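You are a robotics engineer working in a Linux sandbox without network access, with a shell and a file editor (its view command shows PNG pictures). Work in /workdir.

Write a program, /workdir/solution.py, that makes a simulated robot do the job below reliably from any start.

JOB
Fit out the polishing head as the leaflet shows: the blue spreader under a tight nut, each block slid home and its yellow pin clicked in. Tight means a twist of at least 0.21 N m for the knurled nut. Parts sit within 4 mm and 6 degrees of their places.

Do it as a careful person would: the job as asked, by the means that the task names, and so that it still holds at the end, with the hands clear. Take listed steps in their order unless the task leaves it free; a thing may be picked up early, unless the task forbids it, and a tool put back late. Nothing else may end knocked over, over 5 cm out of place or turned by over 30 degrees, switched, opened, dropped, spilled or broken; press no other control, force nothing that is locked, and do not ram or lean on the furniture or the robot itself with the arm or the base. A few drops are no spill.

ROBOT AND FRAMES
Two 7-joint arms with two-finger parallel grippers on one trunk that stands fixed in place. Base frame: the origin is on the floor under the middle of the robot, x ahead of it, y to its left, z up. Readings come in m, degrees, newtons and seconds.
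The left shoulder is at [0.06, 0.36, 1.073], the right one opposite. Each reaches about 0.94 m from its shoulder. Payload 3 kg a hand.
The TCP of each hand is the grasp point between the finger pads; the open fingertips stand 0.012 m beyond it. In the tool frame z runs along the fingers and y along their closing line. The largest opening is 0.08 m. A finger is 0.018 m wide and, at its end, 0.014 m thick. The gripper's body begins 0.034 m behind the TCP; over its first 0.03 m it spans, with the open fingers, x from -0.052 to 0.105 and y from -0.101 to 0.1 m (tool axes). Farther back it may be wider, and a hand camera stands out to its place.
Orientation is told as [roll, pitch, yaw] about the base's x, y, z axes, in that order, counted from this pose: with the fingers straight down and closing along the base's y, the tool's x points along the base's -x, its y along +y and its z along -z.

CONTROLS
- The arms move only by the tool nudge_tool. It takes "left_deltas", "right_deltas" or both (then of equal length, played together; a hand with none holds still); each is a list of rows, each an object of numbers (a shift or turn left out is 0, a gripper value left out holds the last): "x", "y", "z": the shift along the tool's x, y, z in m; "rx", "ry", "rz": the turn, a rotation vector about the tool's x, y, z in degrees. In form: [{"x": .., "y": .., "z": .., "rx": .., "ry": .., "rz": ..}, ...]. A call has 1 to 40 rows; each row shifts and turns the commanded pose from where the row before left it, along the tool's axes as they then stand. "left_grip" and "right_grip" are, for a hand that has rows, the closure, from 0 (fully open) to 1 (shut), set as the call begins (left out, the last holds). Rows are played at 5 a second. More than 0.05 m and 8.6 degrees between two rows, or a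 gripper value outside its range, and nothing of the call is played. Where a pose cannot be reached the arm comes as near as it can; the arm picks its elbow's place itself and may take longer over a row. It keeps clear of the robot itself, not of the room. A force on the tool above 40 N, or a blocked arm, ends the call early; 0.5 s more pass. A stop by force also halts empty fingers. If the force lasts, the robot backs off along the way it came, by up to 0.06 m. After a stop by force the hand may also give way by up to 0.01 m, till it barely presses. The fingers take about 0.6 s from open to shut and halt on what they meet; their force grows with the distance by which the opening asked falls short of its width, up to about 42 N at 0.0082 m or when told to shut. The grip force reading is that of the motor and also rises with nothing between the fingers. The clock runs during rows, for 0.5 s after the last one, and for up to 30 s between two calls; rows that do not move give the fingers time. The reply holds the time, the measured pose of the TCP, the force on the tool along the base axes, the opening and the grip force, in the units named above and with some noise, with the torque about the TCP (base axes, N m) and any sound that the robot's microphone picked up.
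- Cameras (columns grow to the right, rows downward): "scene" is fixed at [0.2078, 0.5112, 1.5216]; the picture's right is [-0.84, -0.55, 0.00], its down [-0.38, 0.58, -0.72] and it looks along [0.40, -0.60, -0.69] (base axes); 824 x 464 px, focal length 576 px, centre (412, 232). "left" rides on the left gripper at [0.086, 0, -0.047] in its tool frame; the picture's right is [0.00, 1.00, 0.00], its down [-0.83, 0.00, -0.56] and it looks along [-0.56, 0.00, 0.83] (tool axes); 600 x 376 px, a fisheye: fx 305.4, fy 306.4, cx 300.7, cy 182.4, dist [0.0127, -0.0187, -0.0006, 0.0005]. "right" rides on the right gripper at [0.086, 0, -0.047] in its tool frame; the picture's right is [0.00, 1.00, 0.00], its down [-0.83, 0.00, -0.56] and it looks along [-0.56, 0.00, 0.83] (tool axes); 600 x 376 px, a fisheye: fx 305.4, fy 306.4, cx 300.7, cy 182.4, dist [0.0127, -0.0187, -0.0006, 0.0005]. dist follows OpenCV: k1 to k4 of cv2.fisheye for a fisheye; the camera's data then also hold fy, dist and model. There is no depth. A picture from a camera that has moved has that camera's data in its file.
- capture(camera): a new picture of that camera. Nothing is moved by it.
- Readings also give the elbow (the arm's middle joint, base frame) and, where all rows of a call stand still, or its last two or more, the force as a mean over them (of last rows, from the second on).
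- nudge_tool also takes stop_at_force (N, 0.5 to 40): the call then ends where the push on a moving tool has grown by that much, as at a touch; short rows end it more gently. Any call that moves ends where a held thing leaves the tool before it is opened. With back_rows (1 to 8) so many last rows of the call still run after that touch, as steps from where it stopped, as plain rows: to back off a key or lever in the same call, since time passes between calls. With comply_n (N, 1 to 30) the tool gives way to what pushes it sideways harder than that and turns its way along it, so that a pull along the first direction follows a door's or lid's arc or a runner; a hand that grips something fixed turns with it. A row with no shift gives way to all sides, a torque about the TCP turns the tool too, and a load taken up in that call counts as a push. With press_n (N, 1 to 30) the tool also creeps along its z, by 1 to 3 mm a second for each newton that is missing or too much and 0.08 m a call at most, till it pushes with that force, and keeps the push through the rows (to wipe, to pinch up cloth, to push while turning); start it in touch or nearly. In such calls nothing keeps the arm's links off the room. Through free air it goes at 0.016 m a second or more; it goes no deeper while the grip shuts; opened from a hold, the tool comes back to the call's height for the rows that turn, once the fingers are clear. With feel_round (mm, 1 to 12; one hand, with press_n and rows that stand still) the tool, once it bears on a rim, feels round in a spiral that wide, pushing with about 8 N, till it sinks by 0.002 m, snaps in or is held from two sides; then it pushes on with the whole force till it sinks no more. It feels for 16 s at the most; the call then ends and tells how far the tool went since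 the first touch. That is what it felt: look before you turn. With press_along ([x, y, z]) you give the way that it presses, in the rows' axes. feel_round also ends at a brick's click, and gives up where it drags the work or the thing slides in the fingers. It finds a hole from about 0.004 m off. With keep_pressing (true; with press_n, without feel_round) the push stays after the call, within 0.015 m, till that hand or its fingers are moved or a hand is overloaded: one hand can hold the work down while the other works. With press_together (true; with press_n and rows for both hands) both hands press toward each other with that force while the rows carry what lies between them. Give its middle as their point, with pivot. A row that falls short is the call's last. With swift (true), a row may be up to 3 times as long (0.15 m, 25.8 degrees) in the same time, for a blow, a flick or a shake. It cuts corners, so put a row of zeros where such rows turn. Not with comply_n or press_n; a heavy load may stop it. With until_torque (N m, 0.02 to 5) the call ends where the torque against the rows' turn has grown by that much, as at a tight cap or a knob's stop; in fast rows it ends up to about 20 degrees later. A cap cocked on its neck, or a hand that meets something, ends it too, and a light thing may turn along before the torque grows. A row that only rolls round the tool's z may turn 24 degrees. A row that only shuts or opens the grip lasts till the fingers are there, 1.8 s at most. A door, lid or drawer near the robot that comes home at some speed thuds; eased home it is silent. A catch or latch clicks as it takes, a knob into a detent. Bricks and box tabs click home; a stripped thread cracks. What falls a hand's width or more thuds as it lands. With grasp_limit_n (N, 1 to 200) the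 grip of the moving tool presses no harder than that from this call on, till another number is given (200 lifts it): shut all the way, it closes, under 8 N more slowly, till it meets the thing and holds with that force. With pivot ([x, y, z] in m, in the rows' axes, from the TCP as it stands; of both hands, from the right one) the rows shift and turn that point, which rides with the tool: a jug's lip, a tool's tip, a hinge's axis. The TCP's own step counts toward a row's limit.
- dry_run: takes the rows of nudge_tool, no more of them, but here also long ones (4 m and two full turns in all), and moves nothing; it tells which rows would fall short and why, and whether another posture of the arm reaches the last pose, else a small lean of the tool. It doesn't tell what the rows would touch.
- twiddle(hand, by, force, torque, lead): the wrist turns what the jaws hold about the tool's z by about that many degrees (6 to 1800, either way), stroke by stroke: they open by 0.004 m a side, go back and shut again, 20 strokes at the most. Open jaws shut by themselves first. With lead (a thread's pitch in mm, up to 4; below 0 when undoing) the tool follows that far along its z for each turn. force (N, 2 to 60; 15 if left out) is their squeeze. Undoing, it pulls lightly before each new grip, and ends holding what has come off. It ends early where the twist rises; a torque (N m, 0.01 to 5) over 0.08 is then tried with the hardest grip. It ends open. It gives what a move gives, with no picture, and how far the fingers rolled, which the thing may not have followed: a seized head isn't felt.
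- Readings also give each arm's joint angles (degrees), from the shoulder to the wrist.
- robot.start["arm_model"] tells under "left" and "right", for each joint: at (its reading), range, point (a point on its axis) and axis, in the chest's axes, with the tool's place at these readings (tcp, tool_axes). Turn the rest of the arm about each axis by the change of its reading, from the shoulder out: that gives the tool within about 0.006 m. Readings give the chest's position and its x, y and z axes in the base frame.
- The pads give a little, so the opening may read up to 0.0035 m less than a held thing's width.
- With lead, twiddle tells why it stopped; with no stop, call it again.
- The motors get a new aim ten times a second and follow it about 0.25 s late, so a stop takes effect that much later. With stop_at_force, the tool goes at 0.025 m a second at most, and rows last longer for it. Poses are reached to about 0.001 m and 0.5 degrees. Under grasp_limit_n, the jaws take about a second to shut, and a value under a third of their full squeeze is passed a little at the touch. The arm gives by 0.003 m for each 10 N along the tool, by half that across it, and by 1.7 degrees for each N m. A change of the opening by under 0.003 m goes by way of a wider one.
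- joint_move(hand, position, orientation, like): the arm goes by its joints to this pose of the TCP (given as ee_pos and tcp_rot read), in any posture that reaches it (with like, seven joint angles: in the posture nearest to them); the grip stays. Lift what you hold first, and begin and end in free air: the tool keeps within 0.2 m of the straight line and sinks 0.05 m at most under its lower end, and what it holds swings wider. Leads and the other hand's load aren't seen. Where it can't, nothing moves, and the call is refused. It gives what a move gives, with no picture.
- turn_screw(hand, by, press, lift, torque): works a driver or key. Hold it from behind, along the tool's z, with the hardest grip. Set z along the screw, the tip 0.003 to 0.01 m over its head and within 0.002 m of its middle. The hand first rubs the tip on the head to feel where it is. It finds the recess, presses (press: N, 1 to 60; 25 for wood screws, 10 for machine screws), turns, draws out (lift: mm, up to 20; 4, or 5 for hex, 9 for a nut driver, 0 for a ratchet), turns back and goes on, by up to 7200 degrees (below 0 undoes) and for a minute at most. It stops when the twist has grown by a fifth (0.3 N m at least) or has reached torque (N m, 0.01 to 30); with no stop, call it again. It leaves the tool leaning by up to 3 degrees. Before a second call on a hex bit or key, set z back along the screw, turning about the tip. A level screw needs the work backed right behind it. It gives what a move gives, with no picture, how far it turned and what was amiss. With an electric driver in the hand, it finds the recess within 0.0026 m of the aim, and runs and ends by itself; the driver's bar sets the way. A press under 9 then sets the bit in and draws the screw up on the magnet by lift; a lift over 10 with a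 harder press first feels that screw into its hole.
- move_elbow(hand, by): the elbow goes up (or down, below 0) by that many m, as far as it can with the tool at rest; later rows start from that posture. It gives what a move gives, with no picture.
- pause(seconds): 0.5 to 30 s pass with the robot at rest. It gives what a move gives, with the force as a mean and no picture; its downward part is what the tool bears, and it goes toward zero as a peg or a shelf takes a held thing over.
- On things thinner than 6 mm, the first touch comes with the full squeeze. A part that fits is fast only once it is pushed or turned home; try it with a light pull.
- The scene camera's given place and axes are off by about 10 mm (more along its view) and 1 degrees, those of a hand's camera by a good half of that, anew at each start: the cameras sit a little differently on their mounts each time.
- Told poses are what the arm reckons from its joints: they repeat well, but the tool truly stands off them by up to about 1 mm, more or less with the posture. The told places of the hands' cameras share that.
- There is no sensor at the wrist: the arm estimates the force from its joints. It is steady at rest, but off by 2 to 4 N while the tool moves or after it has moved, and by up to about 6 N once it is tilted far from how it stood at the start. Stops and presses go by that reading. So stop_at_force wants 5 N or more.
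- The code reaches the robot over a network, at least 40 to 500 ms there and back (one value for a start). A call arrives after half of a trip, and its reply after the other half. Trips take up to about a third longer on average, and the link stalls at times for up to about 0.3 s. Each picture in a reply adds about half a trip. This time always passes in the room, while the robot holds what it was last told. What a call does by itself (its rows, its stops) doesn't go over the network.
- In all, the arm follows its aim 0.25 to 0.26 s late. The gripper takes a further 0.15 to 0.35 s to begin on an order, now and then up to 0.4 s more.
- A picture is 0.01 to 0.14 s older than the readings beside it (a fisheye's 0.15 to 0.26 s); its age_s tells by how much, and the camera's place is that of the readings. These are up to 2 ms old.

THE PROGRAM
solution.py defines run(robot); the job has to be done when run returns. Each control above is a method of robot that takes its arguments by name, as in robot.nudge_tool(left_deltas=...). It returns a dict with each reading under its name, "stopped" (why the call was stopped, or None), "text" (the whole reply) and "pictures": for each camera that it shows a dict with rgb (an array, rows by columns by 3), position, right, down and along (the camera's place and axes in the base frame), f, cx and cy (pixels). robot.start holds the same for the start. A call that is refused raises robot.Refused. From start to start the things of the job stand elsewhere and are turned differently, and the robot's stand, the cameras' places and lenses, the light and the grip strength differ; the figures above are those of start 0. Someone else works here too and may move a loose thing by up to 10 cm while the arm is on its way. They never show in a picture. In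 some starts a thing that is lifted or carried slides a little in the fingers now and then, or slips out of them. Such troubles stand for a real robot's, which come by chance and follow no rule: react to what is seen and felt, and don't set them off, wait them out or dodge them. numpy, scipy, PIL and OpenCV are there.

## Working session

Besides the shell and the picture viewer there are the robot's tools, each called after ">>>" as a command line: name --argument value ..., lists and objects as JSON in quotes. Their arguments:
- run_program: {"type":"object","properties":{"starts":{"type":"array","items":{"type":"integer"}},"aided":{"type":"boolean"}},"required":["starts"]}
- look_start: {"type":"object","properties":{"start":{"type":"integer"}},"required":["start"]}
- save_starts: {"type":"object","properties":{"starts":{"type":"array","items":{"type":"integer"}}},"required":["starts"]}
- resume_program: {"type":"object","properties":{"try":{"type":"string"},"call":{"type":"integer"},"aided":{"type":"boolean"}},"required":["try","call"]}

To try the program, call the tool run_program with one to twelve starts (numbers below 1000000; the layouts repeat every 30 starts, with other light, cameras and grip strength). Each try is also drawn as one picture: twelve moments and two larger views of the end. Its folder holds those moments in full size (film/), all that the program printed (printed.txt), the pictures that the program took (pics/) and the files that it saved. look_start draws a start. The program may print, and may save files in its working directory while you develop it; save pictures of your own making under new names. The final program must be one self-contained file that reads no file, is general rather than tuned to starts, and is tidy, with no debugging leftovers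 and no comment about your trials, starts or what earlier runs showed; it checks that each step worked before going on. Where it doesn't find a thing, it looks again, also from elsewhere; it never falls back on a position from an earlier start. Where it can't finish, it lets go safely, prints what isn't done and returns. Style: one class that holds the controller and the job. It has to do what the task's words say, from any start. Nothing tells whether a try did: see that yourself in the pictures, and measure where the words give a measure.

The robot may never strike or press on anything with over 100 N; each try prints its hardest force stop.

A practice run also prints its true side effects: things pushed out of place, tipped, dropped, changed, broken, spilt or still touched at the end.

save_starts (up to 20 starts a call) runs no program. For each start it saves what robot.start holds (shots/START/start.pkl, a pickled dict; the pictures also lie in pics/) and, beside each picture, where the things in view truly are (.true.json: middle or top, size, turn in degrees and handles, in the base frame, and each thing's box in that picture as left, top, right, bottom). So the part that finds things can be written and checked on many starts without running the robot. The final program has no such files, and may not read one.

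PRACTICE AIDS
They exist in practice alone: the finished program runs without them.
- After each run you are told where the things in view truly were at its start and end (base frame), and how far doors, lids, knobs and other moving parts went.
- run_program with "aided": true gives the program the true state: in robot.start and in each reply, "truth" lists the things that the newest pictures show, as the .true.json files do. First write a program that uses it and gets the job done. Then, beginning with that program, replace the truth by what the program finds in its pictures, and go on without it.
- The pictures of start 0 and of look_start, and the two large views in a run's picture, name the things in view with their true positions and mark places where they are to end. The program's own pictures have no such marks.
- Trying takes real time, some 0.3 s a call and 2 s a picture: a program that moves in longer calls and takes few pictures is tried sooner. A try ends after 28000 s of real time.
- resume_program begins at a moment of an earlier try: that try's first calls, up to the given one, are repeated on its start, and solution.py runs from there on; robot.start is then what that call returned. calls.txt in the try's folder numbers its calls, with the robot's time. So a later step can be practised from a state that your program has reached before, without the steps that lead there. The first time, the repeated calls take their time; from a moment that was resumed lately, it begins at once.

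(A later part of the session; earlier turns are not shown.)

```bash
cd /workdir/dev && ls && wc -l part1.py part2.py && cat part1.py
```

```text
base.py
cal0.pkl
core.py
core_old.py
data.py
exp1.py
harness.py
heads.pkl
heads.py
lib.py
mk.sh
p.sh
part1.py
part2.py
see.py
sh.py
t1.py
t10.py
t11.py
t12.py
t13.py
t14.py
t15.py
t16.py
t17.py
t18.py
t2.py
t3.py
t4.py
t5.py
t6.py
t7.py
t8.py
t9.py
  365 part1.py
  582 part2.py
  947 total
"""Fits out the polishing head: spreader, knurled nut, four abrasive blocks, four locking pins.

Lengths are in metres and angles in degrees. A pose of a hand is (TCP, yaw, lean): the tool is
turned by yaw about the vertical and leans about its closing line, the fingers towards the camera.
The place of a part is the middle of its underside. A step that goes wrong raises RuntimeError.
"""
from functools import lru_cache
from itertools import product
from types import SimpleNamespace as Record

import cv2
import numpy as np
from scipy.optimize import least_squares
from scipy.spatial.transform import Rotation

UP = np.array([0.0, 0.0, 1.0])
HANDS = ("right", "left")
SIDE = {"right": 1.0, "left": -1.0}

# The bench and the head. Heights on the head count from the top of its disc.
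BENCH_Z = 0.72
DISC_HEIGHT, DISC_RADIUS = 0.044, 0.105
HOLE_ORBIT, HOLE_RADIUS = 0.094, 0.0042
RAIL_INNER, RAIL_OUTER, RAIL_START, RAIL_END, RAIL_TOP = 0.0185, 0.0285, 0.030, 0.066, 0.009
HUB_HALF, HUB_TOP, STUD_TOP = 0.030, 0.005, 0.022
BLOCK_ENTRY, BLOCK_HOME = 0.098, 0.057
PIN_SHANK = 0.013
LEAFLET_FOOT, LEAFLET_SLOPE = 0.145, 35.0
CARRY_HEIGHT, HOVER = 0.14, 0.05
NUT_TORQUE, THREAD_PITCH = 0.3, 1.5


# ---- geometry

def heading(angle):
    """The level unit vector at an angle from the base's x."""
    a = np.radians(angle)
    return np.stack([np.cos(a), np.sin(a), np.zeros_like(a)], -1)


def bearing(vector):
    return float(np.degrees(np.arctan2(vector[1], vector[0])))


def wrap(angle, period=360.0):
    return (angle + period / 2) % period - period / 2


def ramp(value, low, high):
    return np.clip((value - low) / (high - low), 0.0, 1.0)


def turned(yaw=0.0, pitch=0.0, roll=0.0):
    (cy, cp, cr), (sy, sp, sr) = (f(np.radians([yaw, pitch, roll])) for f in (np.cos, np.sin))
    return np.array([[cy * cp, cy * sp * sr - sy * cr, cy * sp * cr + sy * sr],
                     [sy * cp, sy * sp * sr + cy * cr, sy * sp * cr - cy * sr],
                     [-sp, cp * sr, cp * cr]])


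def tool_axes(yaw, lean, roll=0.0):
    return turned(yaw, lean, roll) * [-1.0, 1.0, -1.0]


def flat_distance(a, b):
    return float(np.hypot(a[0] - b[0], a[1] - b[1]))


def ring(radius, z):
    return radius * heading(np.arange(0.0, 360.0, 15.0)) + z * UP


def rectangle(x, y, z):
    return np.array([[x, y, z], [-x, y, z], [-x, -y, z], [x, -y, z]])


def hole_places(centre, yaw):
    return centre + HOLE_ORBIT * heading(yaw + 90.0 * np.arange(4))


@lru_cache(maxsize=None)
def hand_points(opening):
    """Points on the fingers, the gripper's body and its cameras in the tool frame, each with a margin."""
    points = []
    for z in np.linspace(0.012, -0.033, 16):
        thickness = np.interp(-z, [0.005, 0.02, 0.034], [0.0145, 0.023, 0.027])
        half = np.interp(-z, [0.005, 0.034], [0.009, 0.0105])
        points += [(x, side * (opening / 2 + y), z, 0.0)
                   for x, y, side in product((-half, 0, half), np.linspace(0, thickness, 4), (-1, 1))]
    body = [(-0.02, -0.034), (0.0, -0.034), (0.02, -0.034), (-0.03, -0.06), (0.03, -0.06)]
    front = [(0.075, -0.053), (0.086, -0.046), (0.097, -0.040), (0.112, -0.065)]
    back = [(-0.053, -0.042), (-0.042, -0.042), (-0.03, -0.042), (-0.053, -0.065), (-0.053, -0.087)]
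    for section, half, count in ((body, 0.1, 17), (front, 0.016, 3), (back, 0.045, 7)):
        points += [(x, y, z, 0.002) for (x, z), y in product(section, np.linspace(-half, half, count))]
    return np.array(points)


def gaps(points, columns):
    """Distances from points to upright columns (x, y, yaw, half length, half width, rounding, top)."""
    x, y, yaw, length, width, rounding, top = columns.T
    dx, dy, above = points[:, :1] - x, points[:, 1:2] - y, points[:, 2:3] - top
    c, s = np.cos(np.radians(yaw)), np.sin(np.radians(yaw))
    u, v = np.abs(dx * c + dy * s) - length + rounding, np.abs(dy * c - dx * s) - width + rounding
    aside = np.hypot(np.maximum(u, 0), np.maximum(v, 0)) + np.minimum(np.maximum(u, v), 0) - rounding
    return np.where((aside > 0) & (above > 0), np.hypot(aside, above), np.maximum(aside, above))


# The loose things. hull: the convex shape that shows the colour. solids: columns as (half length,
# half width, rounding, top). rest: how high it stands over the bench. period: after how much it
# looks the same again. turns: the tool's yaws against the part, with the width between the pads.
# holds: where the fingertips' lowest edge may be, as (shift away from the camera, height).
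KINDS = {
    "spreader": Record(colour="blue", hull=np.r_[ring(0.023, 0), ring(0.023, 0.003), ring(0.02, 0.009)],
                       solids=[(0.023, 0.023, 0.023, 0.009)], rest=0.0, period=45.0,
                       turns=[(turn, 0.046) for turn in range(0, 360, 45)],
                       holds=[(0.0, 0.0015)], leans=range(0, 31, 5)),
    "nut": Record(colour="brass", hull=np.r_[ring(0.0148, 0.004), ring(0.0148, 0.016)],
                  solids=[(0.015, 0.015, 0.015, 0.016)], rest=0.0, period=None,
                  turns=[(turn, 0.030) for turn in range(0, 360, 15)],
                  holds=[(0.0, 0.004)], leans=range(0, 36, 5)),
    "block": Record(colour="brown", hull=np.r_[rectangle(0.021, 0.017, 0.0056), rectangle(0.021, 0.017, 0.034),
                                               rectangle(0.019, 0.015, 0.036)],
                    solids=[(0.028, 0.023, 0.003, 0.0056), (0.021, 0.017, 0.0, 0.035)], rest=0.0, period=180.0,
                    turns=[(0, 0.034), (90, 0.042), (180, 0.034), (270, 0.042)],
                    holds=[(0.0, 0.017), (0.0, 0.021)], leans=range(0, 36, 5)),
    "pin": Record(colour="yellow", hull=np.r_[ring(0.006, PIN_SHANK), ring(0.008, 0.021), ring(0.008, 0.036)],
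                  solids=[(0.008, 0.008, 0.008, 0.036)], rest=0.009, period=None,
                  turns=[(turn, 0.016) for turn in range(0, 360, 10)],
                  holds=[(0.0, 0.020), (0.003, 0.020), (-0.003, 0.020), (0.0, 0.025)], leans=range(0, 46, 5)),
    "rack": Record(colour="tan", hull=np.r_[rectangle(0.085, 0.022, 0), rectangle(0.085, 0.022, 0.022)],
                   solids=[(0.085, 0.022, 0.0, 0.022)], rest=0.0, period=180.0),
}


# ---- pictures

def project(view, points):
    """The pixels of points in the base frame."""
    q = (np.asarray(points, float) - view.origin) @ view.axes
    r = np.hypot(q[..., 0], q[..., 1]) + 1e-12
    if view.dist is None:
        radius = r / np.maximum(q[..., 2], 1e-6)
    else:
        theta = np.arctan2(r, q[..., 2])
        radius = theta * np.polyval([*view.dist[::-1], 1.0], theta * theta)
    return view.centre + view.focal * q[..., :2] * (radius / r)[..., None]


def cast(view, pixels, z):
    """Where the rays through pixels meet the level z."""
    q = (np.asarray(pixels, float) - view.centre) / view.focal
    radius = np.hypot(q[..., 0], q[..., 1]) + 1e-12
    theta = np.arctan(radius)
    if view.dist is not None:
        for _ in range(8):
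            theta = radius / np.polyval([*view.dist[::-1], 1.0], theta * theta)
    ray = np.concatenate([q * (np.sin(theta) / radius)[..., None], np.cos(theta)[..., None]], -1) @ view.axes.T
    return view.origin + ray * (z - view.origin[2]) / np.minimum(ray[..., 2:], -1e-6)


def sample(image, pixels):
    """The image's values at an array (rows by columns by 2) of pixels."""
    pixels = pixels.astype(np.float32)
    return cv2.remap(image, pixels[..., 0], pixels[..., 1], cv2.INTER_LINEAR, borderMode=cv2.BORDER_REPLICATE)


def in_frame(view, pixels, border=2):
    rows, columns = view.rgb.shape[:2]
    u, v = pixels[..., 0], pixels[..., 1]
    return (u >= border) & (u <= columns - 1 - border) & (v >= border) & (v <= rows - 1 - border)


def remounted(view, mount):
    """The view with its camera shifted and turned on its mount."""
    return Record(**{**vars(view), "origin": view.told_origin + view.told_axes @ mount[:3],
                     "axes": view.told_axes @ Rotation.from_rotvec(mount[3:]).as_matrix()})


def pixel_size(view, point):
    return np.linalg.norm(point - view.origin) / view.focal[0]


def log_colours(rgb):
    """For each pixel: red against green, green against blue, and brightness, as logarithms."""
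    level = np.log(cv2.GaussianBlur(rgb.astype(np.float32), (0, 0), 0.8) + 6)
    return np.dstack([level[..., :2] - level[..., 1:], level.mean(2)])


def colour_masks(rgb, neutral):
    """From 0 to 1, how far each pixel has the colours of the parts, of the rack and of the stone mat."""
    red, yellow, light = np.moveaxis(log_colours(rgb) - neutral, -1, 0)
    glint = ramp(rgb[..., 0].astype(np.float32), 235, 252)
    salmon = ramp(red - yellow, 0.08, 0.14) * ramp(red, 0.15, 0.22) * ramp(light, -0.4, -0.15)
    masks = {"blue": ramp(-yellow, 0.12, 0.3),
             "brass": ramp(yellow * (1 + 3 * glint), 0.15, 0.45),
             "yellow": ramp(yellow, 0.45, 0.75),
             "brown": ramp(red + yellow, 0.12, 0.3) * ramp(red - yellow, -0.1, -0.03) * (1 - salmon),
             "tan": ramp(yellow, 0.1, 0.26) * ramp(yellow - red, 0.02, 0.1),
             "salmon": salmon}
    return {name: mask.astype(np.float32) for name, mask in masks.items()}


def make_view(picture, mount, neutral):
    u, _, vt = np.linalg.svd(np.array([picture["right"], picture["down"], picture["along"]], float).T)
    view = Record(rgb=np.asarray(picture["rgb"]), told_axes=u @ vt,
                  told_origin=np.array(picture["position"], float),
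                  centre=np.array([picture["cx"], picture["cy"]], float),
                  focal=np.array([picture["f"], picture.get("fy", picture["f"])], float),
                  dist=np.array(picture["dist"], float) if picture.get("model") == "fisheye" else None)
    view.grey = view.rgb.astype(np.float32).mean(2)
    view.masks = colour_masks(view.rgb, neutral)
    return remounted(view, mount)


def level_grid(xs, ys, z):
    return np.stack(np.broadcast_arrays(xs[:, None], ys[None, :], z), -1)


def match_head(view, xs, ys, z, yaws):
    """How well the pattern of the eight rails fits at each yaw and each place of a level grid."""
    cell = xs[1] - xs[0]
    half = int(0.072 / cell)
    pixels = project(view, level_grid(xs, ys, z))
    seen = in_frame(view, pixels).astype(np.uint8)
    red = sample(np.log(view.rgb[..., 0].astype(np.float32) + 8), pixels)
    red = np.minimum(red - cv2.GaussianBlur(red, (0, 0), 0.015 / cell), 0.3) * seen
    ticks = np.arange(-half, half + 1) * cell
    whole = cv2.erode(seen, np.ones((half, half), np.uint8))
    scores = []
    for yaw in yaws:
        local = np.abs(level_grid(ticks, ticks, 0.0) @ turned(yaw))[..., :2]
        far, near = local.max(-1), local.min(-1)
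        rails = (far > RAIL_START) & (far < RAIL_END) & (near > RAIL_INNER) & (near < RAIL_OUTER)
        pattern = -cv2.GaussianBlur(rails.astype(np.float32), (0, 0), 0.003 / cell)
        scores.append(np.pad(cv2.matchTemplate(red, pattern, cv2.TM_CCOEFF_NORMED), half) * whole)
    return np.array(scores)


def find_hole(view, guess, radius, reach):
    """The middle of a dark round hole in a level face within reach of a guess, or None."""
    cell = 0.0004
    ticks = np.arange(-int((reach + 2 * radius) / cell), int((reach + 2 * radius) / cell) + 1) * cell
    patch = np.log(8 + sample(view.grey, project(view, level_grid(guess[0] + ticks, guess[1] + ticks, guess[2]))))
    span = int(1.5 * radius / cell)
    offsets = np.arange(-span, span + 1) * cell
    r = np.hypot(offsets[:, None], offsets[None, :])
    inside, ring = (r < 0.85 * radius), (r > 1.15 * radius) & (r < 1.5 * radius)
    response = cv2.filter2D(patch, -1, (ring / ring.sum() - inside / inside.sum()).astype(np.float32))
    response[np.hypot(ticks[:, None], ticks[None, :]) > reach] = -np.inf
    i, j = np.unravel_index(np.argmax(response), response.shape)
    middle = np.array([guess[0] + ticks[i], guess[1] + ticks[j], guess[2]])
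    spokes = heading(np.arange(0.0, 360.0, 10.0))
    steps = np.linspace(0.5 * radius, 1.5 * radius, 41)
    for _ in range(2):
        pixels = project(view, middle + spokes[:, None] * steps[None, :, None])
        slope = np.gradient(cv2.GaussianBlur(sample(view.grey, pixels), (9, 1), 2), axis=1)
        weight = np.maximum(slope - 0.5 * slope.max(1, keepdims=True), 0) + 1e-12
        edge = (weight * steps).sum(1) / weight.sum(1)
        usable = in_frame(view, pixels[:, -1]) & (slope.max(1) > 0.25 * np.median(slope.max(1)))
        design = np.c_[spokes[:, :2], np.ones(len(spokes))]
        for limit in (0.25, 0.12, 0.12):
            if usable.sum() < 24:
                return None
            fit = np.linalg.lstsq(design[usable], edge[usable], rcond=None)[0]
            usable &= np.abs(design @ fit - edge) < limit * radius
        middle[:2] += fit[:2]
    clear = response[i, j] > 0.15 and usable.sum() >= 26 and abs(fit[2] / radius - 1) < 0.2
    return middle if clear else None


def outline(view, hull, place, axes, count=72):
    """Points of a convex part, in its own frame, along its outline in a picture; their pixels and normals."""
    pixels = project(view, place + hull @ axes.T)
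    order = cv2.convexHull(pixels.astype(np.float32), returnPoints=False)[:, 0]
    order = np.r_[order, order[0]]
    sides = np.diff(pixels[order], axis=0)
    run = np.r_[0, np.cumsum(np.hypot(*sides.T) + 1e-9)]
    along = (np.arange(count) + 0.5) * run[-1] / count
    points = np.stack([np.interp(along, run, column) for column in hull[order].T], -1)
    normals = sides[np.searchsorted(run, along) - 1] @ np.array([[0, -1], [1, 0]])
    return points, project(view, place + points @ axes.T), normals / (np.hypot(*normals.T)[:, None] + 1e-9)


def likeness(view, kind, place, axes):
    """From 0 to 1, how well the part's colour fills its outline and ends there."""
    _, pixels, normals = outline(view, kind.hull, place, axes)
    margin = max(2.0, 0.002 / pixel_size(view, place))
    middle = pixels.mean(0)
    probes = np.array([pixels + margin * normals, pixels - margin * normals, middle + 0.65 * (pixels - middle)])
    outside, inside, core = sample(view.masks[kind.colour], probes) * in_frame(view, probes[0])
    return float(np.mean(inside * (1 - outside)) * (0.5 + 0.5 * core.mean()))


def colour_edges(view, kind, place, axes, reach):
    """Where the part's colour ends near its outline: points of the part, normals, and the edge's pixels."""
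    points, pixels, normals = outline(view, kind.hull, place, axes)
    steps = np.linspace(-1, 1, 41) * max(3.0, reach / pixel_size(view, place))
    probes = pixels[:, None] + steps[None, :, None] * normals[:, None]
    profile = sample(view.masks[kind.colour], probes) - 0.5
    falls = (profile[:, :-1] > 0) & (profile[:, 1:] <= 0) & in_frame(view, probes[:, 1:])
    found = np.flatnonzero(falls.any(1))
    at = np.argmin(np.where(falls, np.abs(steps[:-1]), np.inf), axis=1)[found]
    before, after = profile[found, at], profile[found, at + 1]
    offsets = steps[at] + (steps[1] - steps[0]) * before / (before - after)
    return points[found], normals[found], pixels[found] + offsets[:, None] * normals[found]


def fit_outline(views, kind, posed, spread):
    """Moves a part until its outline lies on the edge of its colour; posed makes a pose of the shifts."""
    def misfit(x):
        place, axes = posed(x)
        errors = [np.sum((project(view, place + points @ axes.T) - edges) * normals, 1)
                  for view, (points, normals, edges) in zip(views, marks)]
        return np.concatenate([*errors, x / spread])

    shifts = np.zeros(len(spread))
    for reach in (0.008, 0.004, 0.002, 0.0015):
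        marks = [colour_edges(view, kind, *posed(shifts), reach) for view in views]
        if sum(len(mark[0]) for mark in marks) >= 12:
            scale = max(0.7, 0.25 * reach / pixel_size(views[-1], posed(shifts)[0]))
            shifts = least_squares(misfit, shifts, loss="cauchy", f_scale=scale, x_scale=spread, max_nfev=8).x
    return shifts


def star_yaw(view, place):
    """How the spreader is turned, from the eight bright points of its star."""
    angles = np.arange(0.0, 360.0, 5.0)
    pixels = project(view, place + 0.009 * UP + np.array([0.017, 0.0185, 0.02])[:, None, None] * heading(angles))
    wave = np.log(sample(view.grey, pixels) + 8).mean(0) @ np.exp(8j * np.radians(angles))
    return float(np.degrees(np.angle(wave)) / 8 - 5.6)


def measure(views, name, place, yaw, free_height=False):
    """An upright thing as the views show it near a guess."""
    kind = KINDS[name]
    spread = np.array([0.02, 0.02, 0.005 if free_height else 1e-7, 30.0 if kind.period == 180 else 1e-4])
    shifts = fit_outline(views, kind, lambda x: (place + x[:3] * [1, 1, free_height], turned(yaw + x[3])), spread)
    place, yaw = place + shifts[:3] * [1, 1, free_height], yaw + shifts[3] * (kind.period == 180)
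    if name == "spreader":
        yaw = star_yaw(views[0], place)
    return Record(name=name, place=place, yaw=yaw, range=np.linalg.norm(place - views[-1].origin),
                  score=min(likeness(view, kind, place, turned(yaw)) for view in views))


def detect(view, bench):
    """The things that stand upright on the bench in a view."""
    found = []
    for name, kind in KINDS.items():
        blobs = cv2.morphologyEx((view.masks[kind.colour] > 0.5).astype(np.uint8), cv2.MORPH_OPEN, np.ones((7, 7)))
        _, _, stats, centres = cv2.connectedComponentsWithStats(blobs)
        height = kind.hull[:, 2].mean()
        for area, centre in zip(stats[1:, cv2.CC_STAT_AREA], centres[1:]):
            place = cast(view, centre, bench + kind.rest + height) - height * UP
            if np.linalg.norm(place - view.origin) > 0.5:
                continue
            if not 0.4 < area / cv2.contourArea(outline(view, kind.hull, place, np.eye(3))[1].astype(np.float32)) < 1.6:
                continue
            yaws = np.arange(0.0, 180.0, 9.0) if kind.period == 180 else [0.0]
            thing = measure([view], name, place, max(yaws, key=lambda yaw: likeness(view, kind, place, turned(yaw))))
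            thing.pixel = centre
            if thing.score > (0.5 if name in ("rack", "spreader") else 0.65):
                found.append(thing)
    return [thing for thing in found if thing.name == "rack" or
            not any(other.score > thing.score and np.hypot(*(other.pixel - thing.pixel)) < 6 for other in found)]
```

```bash
cd /workdir/dev && sed -n 1,420p part2.py
```

```text
class HeadFitter:
    """The controller and the job."""

    def __init__(self, robot):
        self.robot = robot
        self.state = robot.start
        self.arm = {hand: self.read_arm(hand) for hand in HANDS}
        self.mount = {camera: np.zeros(6) for camera in robot.start["pictures"]}
        self.neutral = {}
        self.bench = BENCH_Z
        self.head, self.slot_yaw = None, 0.0
        self.head_for = {}
        self.loose, self.fitted = [], []
        self.clutter = set()
        self.firm_ground = []

    # ---- moving

    def read_arm(self, hand):
        model = self.robot.start["arm_model"][hand]
        points, fingers = np.array(model["point"]), np.array(model["tool_axes"])[2]
        wrist_to_tcp = np.array(model["tcp"]) - points[5]
        length = wrist_to_tcp @ fingers
        shoulder = np.array(self.robot.start["chest position"]) + points[1]
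        forearm = points[5] - points[3]
        return Record(shoulder=shoulder, upper=np.linalg.norm(points[3] - points[1]), fore=np.linalg.norm(forearm),
                      crook=np.arccos(forearm @ model["axis"][4] / np.linalg.norm(forearm)),
                      length=length, offset=np.linalg.norm(wrist_to_tcp - length * fingers),
                      roll_range=model["range"][6],
                      rest=shoulder + ([0.33, 0.0, -0.02] if hand == "right" else [0.30, 0.26, -0.02]))

    def azimuth(self, hand, point):
        return bearing(point - self.arm[hand].shoulder)

    def wound(self, hand, point, yaw):
        """The same yaw, give or take full turns, nearest to the middle of the wrist's range."""
        middle = self.azimuth(hand, point) - SIDE[hand] * np.mean(self.arm[hand].roll_range)
        return middle + wrap(yaw - middle)

    def slack(self, hand, tcp, yaw, lean):
        """How much farther the arm could stretch at a pose; below zero it cannot take the pose well."""
        arm, axes = self.arm[hand], tool_axes(yaw, lean)
        to_flange = tcp - arm.length * axes[:, 2] - arm.shoulder
        free_roll = SIDE[hand] * (bearing(to_flange) - yaw)
        roll = free_roll + wrap(bearing([-to_flange @ axes[:, 0], SIDE[hand] * to_flange @ axes[:, 1]]) - free_roll)
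        allowed = np.clip(roll, arm.roll_range[0] + 4, arm.roll_range[1] - 4)
        if abs(roll - allowed) > 12:
            return -1.0
        a = np.radians(allowed)
        wrist = to_flange - arm.offset * (SIDE[hand] * np.sin(a) * axes[:, 1] - np.cos(a) * axes[:, 0])
        distance = np.linalg.norm(wrist)
        cosine = (arm.fore ** 2 + distance ** 2 - arm.upper ** 2) / (2 * arm.fore * distance)
        forearm_dip = np.arcsin(-wrist[2] / distance) + np.arccos(min(cosine, 1.0)) + arm.crook
        fingers_dip = np.arctan2(-axes[2, 2], axes[:, 2] @ heading(bearing(wrist)))
        if distance < 0.28 or np.degrees(fingers_dip - forearm_dip) < 12:
            return -1.0
        return arm.upper + arm.fore - distance

    def tcp(self, hand):
        return np.array(self.state[hand + "_ee_pos"], float)

    def axes(self, hand):
        roll, pitch, yaw = self.state[hand + "_tcp_rot"]
        return tool_axes(yaw, pitch, roll)

    def pose(self, hand):
        """The measured pose, its yaw counted on through full turns of the wrist."""
        _, lean, yaw = self.state[hand + "_tcp_rot"]
        swing, bend, roll = self.state[hand + "_joint angles"][4:]
        expected = self.azimuth(hand, self.tcp(hand)) - SIDE[hand] * (roll + swing * np.cos(np.radians(bend)))
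        return self.tcp(hand), expected + wrap(yaw - expected), lean

    def rows_through(self, hand, poses, step, turn):
        """Rows for nudge_tool that lead from the measured pose through the given ones."""
        last = self.pose(hand)
        here, axes, rows = last[0], self.axes(hand), []
        for pose in poses:
            swing = np.hypot(pose[1] - last[1], pose[2] - last[2])
            count = int(max(1, np.ceil(np.linalg.norm(pose[0] - last[0]) / step), np.ceil(swing / turn)))
            for share in np.arange(1, count + 1) / count:
                there, yaw, lean = (a + share * (b - a) for a, b in zip(last, pose))
                new_axes = tool_axes(yaw, lean)
                values = [*((there - here) @ axes), *Rotation.from_matrix(axes.T @ new_axes).as_rotvec(degrees=True)]
                rows.append(dict(zip(("x", "y", "z", "rx", "ry", "rz"), map(float, values))))
                here, axes = there, new_axes
            last = pose
        return rows

    def play(self, hand, rows, opening=None, **options):
        """Plays rows; tells whether they ran to their end."""
        if opening is not None:
            options[hand + "_grip"] = float(np.clip(1 - opening / 0.08, 0, 1))
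        for first in range(0, len(rows), 40):
            self.state = self.robot.nudge_tool(**{hand + "_deltas": rows[first:first + 40]}, **options)
            if self.state["stopped"]:
                return False
        return True

    def move(self, hand, *poses, step=0.045, turn=7.5, rest=0, **options):
        return self.play(hand, self.rows_through(hand, poses, step, turn) + [{}] * rest, **options)

    def glide(self, hand, *poses, **options):
        """A move that should meet nothing."""
        if not self.move(hand, *poses, rest=2, **options):
            raise RuntimeError(f"the {hand} arm was stopped: {self.state['stopped']}")

    def settle(self, hand, pose):
        """Brings the tool exactly to a pose nearby."""
        for _ in range(3):
            if np.linalg.norm(self.tcp(hand) - pose[0]) < 0.0004:
                break
            self.glide(hand, pose, step=0.015)

    def feel(self, hand, pose, force=6.0, step=0.003):
        """Moves until the pose is reached or something is met; tells whether it was reached."""
        return self.move(hand, pose, step=step, rest=1, stop_at_force=force)

    def grip(self, hand, opening):
        """Sets the fingers and tells the width between them."""
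        self.play(hand, [{}] * 5, opening=opening)
        return self.state[hand + "_grip_width"]

    def rise(self, hand, height):
        tcp, yaw, lean = self.pose(hand)
        self.glide(hand, (tcp + height * UP, yaw, lean), step=0.012)

    def travel(self, hand, tcp, yaw, lean, **options):
        """Goes to a pose over the top of the work, turning the wrist where the arm has room to."""
        here, yaw0, lean0 = self.pose(hand)
        first, last = (np.array([p[0], p[1], max(p[2], self.bench + CARRY_HEIGHT)]) for p in (here, tcp))
        poses = [(first, yaw0, lean0)] if first[2] > here[2] else []
        shoulder = self.arm[hand].shoulder
        for share in np.linspace(0, 1, 7)[1:-1]:
            point, way, tilt = (a + share * (b - a) for a, b in zip((first, yaw0, lean0), (last, yaw, lean)))
            while self.slack(hand, point, way, tilt) < 0 < tilt - 5 and flat_distance(point, shoulder) < 0.75:
                tilt -= 5
            while -1 < self.slack(hand, point, way, tilt) < 0.02:
                point = point + 0.005 * heading(bearing(shoulder - point))
            poses.append((point, way, tilt))
        poses.append((last, yaw, lean))
        if last[2] > tcp[2]:
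            poses.append((tcp, yaw, lean))
        self.glide(hand, *poses, **options)

    def park(self, hand):
        """Takes a hand out of the other arm's way."""
        place = self.arm[hand].rest
        if np.linalg.norm(self.tcp(hand) - place) > 0.02:
            self.travel(hand, place, self.azimuth(hand, place), 0.0)

    def use(self, hand):
        """Clears the way for a hand."""
        self.park("left" if hand == "right" else "right")

    # ---- seeing

    def view_of(self, camera, picture):
        if camera not in self.neutral:
            self.neutral[camera] = np.median(log_colours(picture["rgb"])[:260], axis=(0, 1))
        return make_view(picture, self.mount[camera], self.neutral[camera])

    def look(self, camera):
        return self.view_of(camera, self.robot.capture(camera=camera)["pictures"][camera])

    def look_at(self, hand, target, turn, lean, distance):
        """Takes a picture of a point with open fingers, or from as near to it as the arm reaches."""
        self.use(hand)
        yaw = self.azimuth(hand, target) + SIDE[hand] * turn
        tcp = target - tool_axes(yaw, lean) @ (np.array([0.086, 0.0, -0.047]) + distance * np.array([-0.5, 0.0, 0.866]))
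        shoulder = self.arm[hand].shoulder
        way = heading(bearing(shoulder - target)) * np.sign(flat_distance(tcp, shoulder) - 0.55)
        for _ in range(20):
            if self.slack(hand, tcp, yaw, lean) < 0.04:
                tcp = tcp + 0.01 * way
        self.travel(hand, tcp, yaw, lean, opening=0.08)
        return self.look(hand)

    def find_head(self):
        """Finds the head roughly by the pattern of its rails."""
        xs, ys, yaws = np.arange(0.1, 1.1, 0.003), np.arange(-0.6, 0.6, 0.003), np.arange(0.0, 90.0, 6.0)
        z = self.bench + DISC_HEIGHT + RAIL_TOP / 2
        scores = [match_head(make_view(picture, self.mount[camera], 0.0), xs, ys, z, yaws)
                  for camera, picture in self.robot.start["pictures"].items()]
        stands = [("right", 0.50, -0.15, 15.0), ("right", 0.58, -0.20, 0.0), ("right", 0.42, -0.25, 25.0),
                  ("left", 0.50, 0.15, 15.0), ("left", 0.58, 0.30, 0.0), ("left", 0.42, 0.20, 25.0)]
        for hand, x, y, lean in stands:
            self.use(hand)
            self.travel(hand, np.array([x, y, self.bench + 0.32]), 0.0, lean)
            scores.append(match_head(self.look(hand), xs, ys, z, yaws))
            best = np.max(scores, axis=0)
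            k, i, j = np.unravel_index(np.argmax(best), best.shape)
            if best[k, i, j] > 0.6:
                self.head, self.slot_yaw = np.array([xs[i], ys[j], self.bench + DISC_HEIGHT]), yaws[k]
                self.neutral.clear()
                return
        raise RuntimeError("the polishing head was not found")

    def calibrate(self, hand):
        """Measures the head, and how the hand's camera sits on its mount, from the four pin holes."""
        views, fit = [], np.r_[self.head, self.slot_yaw, self.mount[hand]]
        start = fit.copy()
        spread = np.array([0.02, 0.02, 0.0002 if self.head_for else 0.001, 5.0, *[0.005] * 3, *[0.012] * 3])

        def misfit(x):
            holes = hole_places(x[:3], x[3])
            errors = [project(remounted(view, x[4:]), holes[k]) - pixel for view, k, pixel in marks]
            return np.concatenate([*errors, 0.3 * (x - start) / spread])

        stands = [(0, 25, 0.26), (-70, 0, 0.19), (10, 0, 0.16), (90, 10, 0.19), (170, 8, 0.19),
                  (130, 15, 0.24), (45, 25, 0.22)]
        for count, stand in enumerate(stands, 1):
            views.append(self.look_at(hand, fit[:3], *stand))
            for reach in (0.02, 0.004):
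                marks = []
                for view in views:
                    view = remounted(view, fit[4:])
                    for k, guess in enumerate(hole_places(fit[:3], fit[3])):
                        hole = find_hole(view, guess, HOLE_RADIUS, reach)
                        if hole is not None:
                            marks.append((view, k, project(view, hole)))
                result = least_squares(misfit, fit, loss="cauchy" if reach < 0.01 else "soft_l1", x_scale=spread)
                fit = result.x
            good = np.sum(np.hypot(*result.fun[:2 * len(marks)].reshape(-1, 2).T) < 1.0)
            if count >= 5 and good >= 13:
                break
        if good < 9:
            raise RuntimeError(f"the {hand} camera could not make out the holes of the head")
        if not self.head_for:
            self.head, self.slot_yaw, self.bench = fit[:3], fit[3], fit[2] - DISC_HEIGHT
        self.mount[hand], self.head_for[hand] = fit[4:], fit[:3]
        for view in views:
            self.take_stock(remounted(view, fit[4:]))

    def head_error(self, hand, view, near):
        """How far the head lies from its noted place for this arm as it now stands, by the holes in view."""
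        errors, weights = [self.head_for[hand] - self.head], [0.3]
        for guess in hole_places(self.head, self.slot_yaw):
            hole = find_hole(view, guess, HOLE_RADIUS, 0.003)
            if hole is not None and flat_distance(hole, guess) < 0.003:
                errors.append(hole - guess)
                weights.append(3.0 if flat_distance(hole, near) < 0.01 else 0.5)
        return np.average(errors, axis=0, weights=weights) * [1, 1, 0]

    def take_stock(self, view):
        """Notes the loose things and the low clutter that a view shows around the head."""
        for thing in detect(view, self.bench):
            x, y, _ = thing.place - self.head
            if x > LEAFLET_FOOT or abs(y) > 0.6 or np.hypot(x, y) < DISC_RADIUS:
                continue
            same = [old for old in self.loose if flat_distance(old.place, thing.place) < 0.02
                    and (old.name == "rack") == (thing.name == "rack")]
            if all(thing.score / thing.range > old.score / old.range or thing.range < 0.22 for old in same):
                self.loose = [old for old in self.loose if not any(old is other for other in same)] + [thing]
        rows, columns = np.nonzero(cv2.erode(view.masks["salmon"], np.ones((3, 3))) > 0.7)
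        points = cast(view, np.c_[columns, rows], self.bench + 0.005)
        steep = np.hypot(*(points - view.origin)[:, :2].T) < view.origin[2] - self.bench
        self.clutter.update(map(tuple, np.round(points[steep, :2] / 0.006).astype(int)))

    def missing(self):
        """How many of the parts have been neither fitted nor found."""
        names = [thing.name for thing in self.loose + self.fitted]
        return sum(max(0, count - names.count(name))
                   for name, count in (("spreader", 1), ("nut", 1), ("block", 4), ("pin", 4)))

    def survey(self):
        """Looks over the bench from one place after another until all parts are known."""
        stands = [("left", -0.10, 0.26, 0.32), ("left", -0.01, 0.14, 0.22), ("right", -0.12, -0.02, 0.30),
                  ("right", 0.0, -0.14, 0.22), ("left", -0.06, 0.44, 0.26), ("left", -0.16, 0.12, 0.22),
                  ("right", -0.18, -0.10, 0.22), ("left", 0.06, 0.14, 0.18)]
        for hand, x, y, distance in stands:
            if self.missing():
                self.take_stock(self.look_at(hand, self.head + [x, y, -DISC_HEIGHT], 0, 20, distance))

    # ---- planning

    def columns(self, without=None):
        """All that stands on the bench, as upright columns."""
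        x, y, z = self.head
        rows = [(x, y, 0, DISC_RADIUS, DISC_RADIUS, DISC_RADIUS, z), (x, y, 0, 0.005, 0.005, 0.005, z + STUD_TOP),
                (x, y, self.slot_yaw, HUB_HALF, HUB_HALF, 0, z + HUB_TOP)]
        for yaw, side in product(self.slot_yaw + 90.0 * np.arange(4), (-0.5, 0.5)):
            middle = self.head + turned(yaw) @ [(RAIL_START + RAIL_END) / 2, side * (RAIL_INNER + RAIL_OUTER), 0]
            rows.append((*middle[:2], yaw, (RAIL_END - RAIL_START) / 2, (RAIL_OUTER - RAIL_INNER) / 2, 0, z + RAIL_TOP))
        for thing in self.loose + self.fitted:
            if thing is not without:
                rows += [(*thing.place[:2], thing.yaw, *solid[:3], thing.place[2] + solid[3])
                         for solid in KINDS[thing.name].solids]
        rows += [(0.006 * i, 0.006 * j, 0, 0.004, 0.004, 0.004, self.bench + 0.01) for i, j in self.clutter]
        return np.array(rows)

    def clearance(self, pose, opening, columns):
        """The least room around the hand at a pose."""
        tcp, yaw, lean = pose
        shape = hand_points(round(opening, 3))
        points = tcp + shape[:, :3] @ tool_axes(yaw, lean).T
        near = np.hypot(*(columns[:, :2] - tcp[:2]).T) - columns[:, 3] < np.where(columns[:, 6] > tcp[2], 0.13, 0.06)
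        room = gaps(points, columns[near]).min(1, initial=1.0) - shape[:, 3]
        to_leaflet = (self.head - points + [LEAFLET_FOOT, 0, -DISC_HEIGHT]) @ turned(pitch=LEAFLET_SLOPE)[:, 0]
        return min(room.min(), to_leaflet.min())

    def holding(self, grasp, place, yaw):
        """The pose in which a grasp holds a part that stands at a place."""
        lean = np.radians(grasp.lean)
        fingertips = 0.012 * np.cos(lean) + 0.009 * abs(np.sin(lean))
        return place + grasp.hold[0] * heading(yaw) + (grasp.hold[1] + fingertips) * UP, yaw, grasp.lean

    def best_yaw(self, grasp, name, places, yaw, play, columns, outward=None):
        """The least cost of holding a part at all of the places, and the tool's yaw for that."""
        best, other = (np.inf, None), self.arm["left" if grasp.hand == "right" else "right"]
        if flat_distance(places[0], other.rest) < 0.27:
            return best
        for turn, width in KINDS[name].turns:
            way = self.wound(grasp.hand, places[0], yaw + turn)
            poses = [self.holding(grasp, place, way) for place in places]
            slack = min(self.slack(grasp.hand, *pose) for pose in poses)
            if width != grasp.width or slack < 0.004:
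                continue
            cost = 40 * (1 - ramp(slack, 0, 0.035)) ** 2 + 0.02 * abs(way - self.azimuth(grasp.hand, places[0]))
            if outward is not None:
                cost += 3 + 3 * np.cos(np.radians(way - outward))
            if cost < best[0]:
                room = min(self.clearance(pose, width + play, columns) for pose in poses)
                if room > 0:
                    best = min(best, (cost + 40 * (1 - ramp(room, 0, 0.006)) ** 2, way), key=lambda pair: pair[0])
        return best

    def plan(self, things, seat, without=None):
        """The best way of taking one of the things and setting it on a seat with one hand, or None."""
        kind, best, columns = KINDS[seat.name], None, self.columns(without)
        around = [self.columns(without or thing) for thing in things]
        widths = sorted({width for _, width in kind.turns})
        for lean, hand, hold, width in product(seat.leans, HANDS, kind.holds, widths):
            grasp = Record(hand=hand, lean=lean, hold=hold, width=width)
            cost = abs(lean) + 5 * (hold != kind.holds[0]) + 10 * (width != widths[0])
            cost += 3 * (np.linalg.norm(self.tcp(hand) - self.arm[hand].rest) < 0.02)
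            if best is not None and cost >= best.cost:
                continue
            placing, place_yaw = self.best_yaw(grasp, seat.name, seat.path, seat.yaw, 0.006, columns, seat.outward)
            for thing, obstacles in zip(things, around):
                if cost + placing < (best.cost if best else np.inf):
                    picking, pick_yaw = self.best_yaw(grasp, seat.name, [thing.place], thing.yaw, 0.012, obstacles)
                    if cost + placing + picking < (best.cost if best else np.inf):
                        best = Record(**vars(grasp), cost=cost + placing + picking, thing=thing, seat=seat,
                                      pick_yaw=pick_yaw, place_yaw=place_yaw)
        return best

    def bench_seats(self, name, without):
        """Free places on the bench, the roomiest and handiest first."""
        columns = self.columns(without)
        ground = cv2.convexHull(np.array(self.firm_ground, np.float32))
        spots = level_grid(np.arange(-0.3, 0.0, 0.02), np.arange(-0.2, 0.45, 0.02), 0.0).reshape(-1, 3)
        spots = np.array([p for p in spots + self.head - DISC_HEIGHT * UP
                          if cv2.pointPolygonTest(ground, (float(p[0]), float(p[1])), True) > -0.005])
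        room = gaps(spots, columns).min(1) - np.hypot(*KINDS[name].solids[0][:2])
        order = np.argsort(0.1 * np.hypot(spots[:, 0] - 0.55, spots[:, 1]) - np.minimum(room, 0.035))
        return [Record(name=name, path=[spots[i]], place=spots[i], yaw=yaw, leans=KINDS[name].leans, outward=None,
                       final=False)
                for i in order[:12] if room[i] > 0.005 for yaw in ((0, 45, 90, 135) if name == "block" else (0,))]

    def plan_for(self, seat):
        """A way straight to the seat, or else to a free place on the bench from which there is one."""
        things = [thing for thing in self.loose if thing.name == seat.name]
        if not things:
            raise RuntimeError(f"no loose {seat.name} was found")
        best = self.plan(things, seat)
        if seat.name != "pin" and (best is None or best.cost > 70):
            for stop in self.bench_seats(seat.name, things[0] if len(things) == 1 else None):
                onward = self.plan([stop], seat, without=things[0] if len(things) == 1 else None)
                first = onward and (best is None or onward.cost + 20 < best.cost) and self.plan(things, stop)
                if first and (best is None or first.cost + 20 < best.cost):
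                    return first
        if best is None:
            raise RuntimeError(f"no {seat.name} can be brought to its place")
        return best

    # ---- handling

    def pick(self, plan):
        """Takes the planned thing; tells whether it still stood as planned for."""
        hand, thing, kind = plan.hand, plan.thing, KINDS[plan.thing.name]
        self.use(hand)
        tcp, yaw, lean = self.holding(plan, thing.place, plan.pick_yaw)
        self.travel(hand, tcp + HOVER * UP, yaw, lean, opening=plan.width + 0.012)
        above = self.look(hand)
        seen = measure([above], thing.name, thing.place, thing.yaw)
        self.loose = [other for other in self.loose if other is not thing]
        if seen.score > 0.45:
            self.loose.append(seen)
        self.take_stock(above)
        turn = wrap(seen.yaw - thing.yaw, kind.period) if kind.period else 0.0
        if seen.score <= 0.45 or flat_distance(seen.place, thing.place) > 0.006 or abs(turn) > 10:
            return False
        self.loose = [other for other in self.loose
                      if other.name != thing.name or flat_distance(other.place, seen.place) > 0.02]
        tcp, yaw, lean = self.holding(plan, seen.place, yaw + turn)
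        self.glide(hand, (tcp + 0.035 * UP, yaw, lean))
        if not self.feel(hand, (tcp + 0.002 * UP, yaw, lean), force=7.0, step=0.005):
            raise RuntimeError(f"the fingers met something on their way down to the {thing.name}")
        seen = measure([above, self.look(hand)], thing.name, seen.place, seen.yaw, free_height=True)
        if seen.score < 0.4:
            raise RuntimeError(f"the {thing.name} is not between the fingers")
        seen.place[2] = max(seen.place[2], thing.place[2])
        self.settle(hand, self.holding(plan, seen.place, yaw))
        if abs(self.grip(hand, 0.0) - plan.width + 0.001) > 0.003:
            raise RuntimeError(f"the fingers missed the {thing.name}")
        gripped = self.look(hand)
        seen = measure([gripped], thing.name, seen.place, seen.yaw)
        plan.offset = (seen.place - self.tcp(hand)) @ self.axes(hand) * [1, 0, 1]
        plan.axes = tool_axes(0, lean).T @ turned(thing.yaw - plan.pick_yaw)
        plan.slip = np.zeros(3)
        plan.slip = self.slip(plan, gripped)
        outward = bearing(seen.place - self.head)
        extent = np.abs(heading(outward - seen.yaw)[:2]) @ kind.solids[0][:2] if thing.name == "block" else plan.width / 2
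        overlap = DISC_RADIUS + extent + 0.003 - flat_distance(seen.place, self.head)
        tcp = self.tcp(hand) + 0.003 * UP
        if overlap > 0 and thing.name != "pin":
            tcp = tcp + overlap * heading(outward)
        self.glide(hand, (tcp, yaw, lean), (tcp + 0.02 * UP, yaw, lean), step=0.005)
        return True
```

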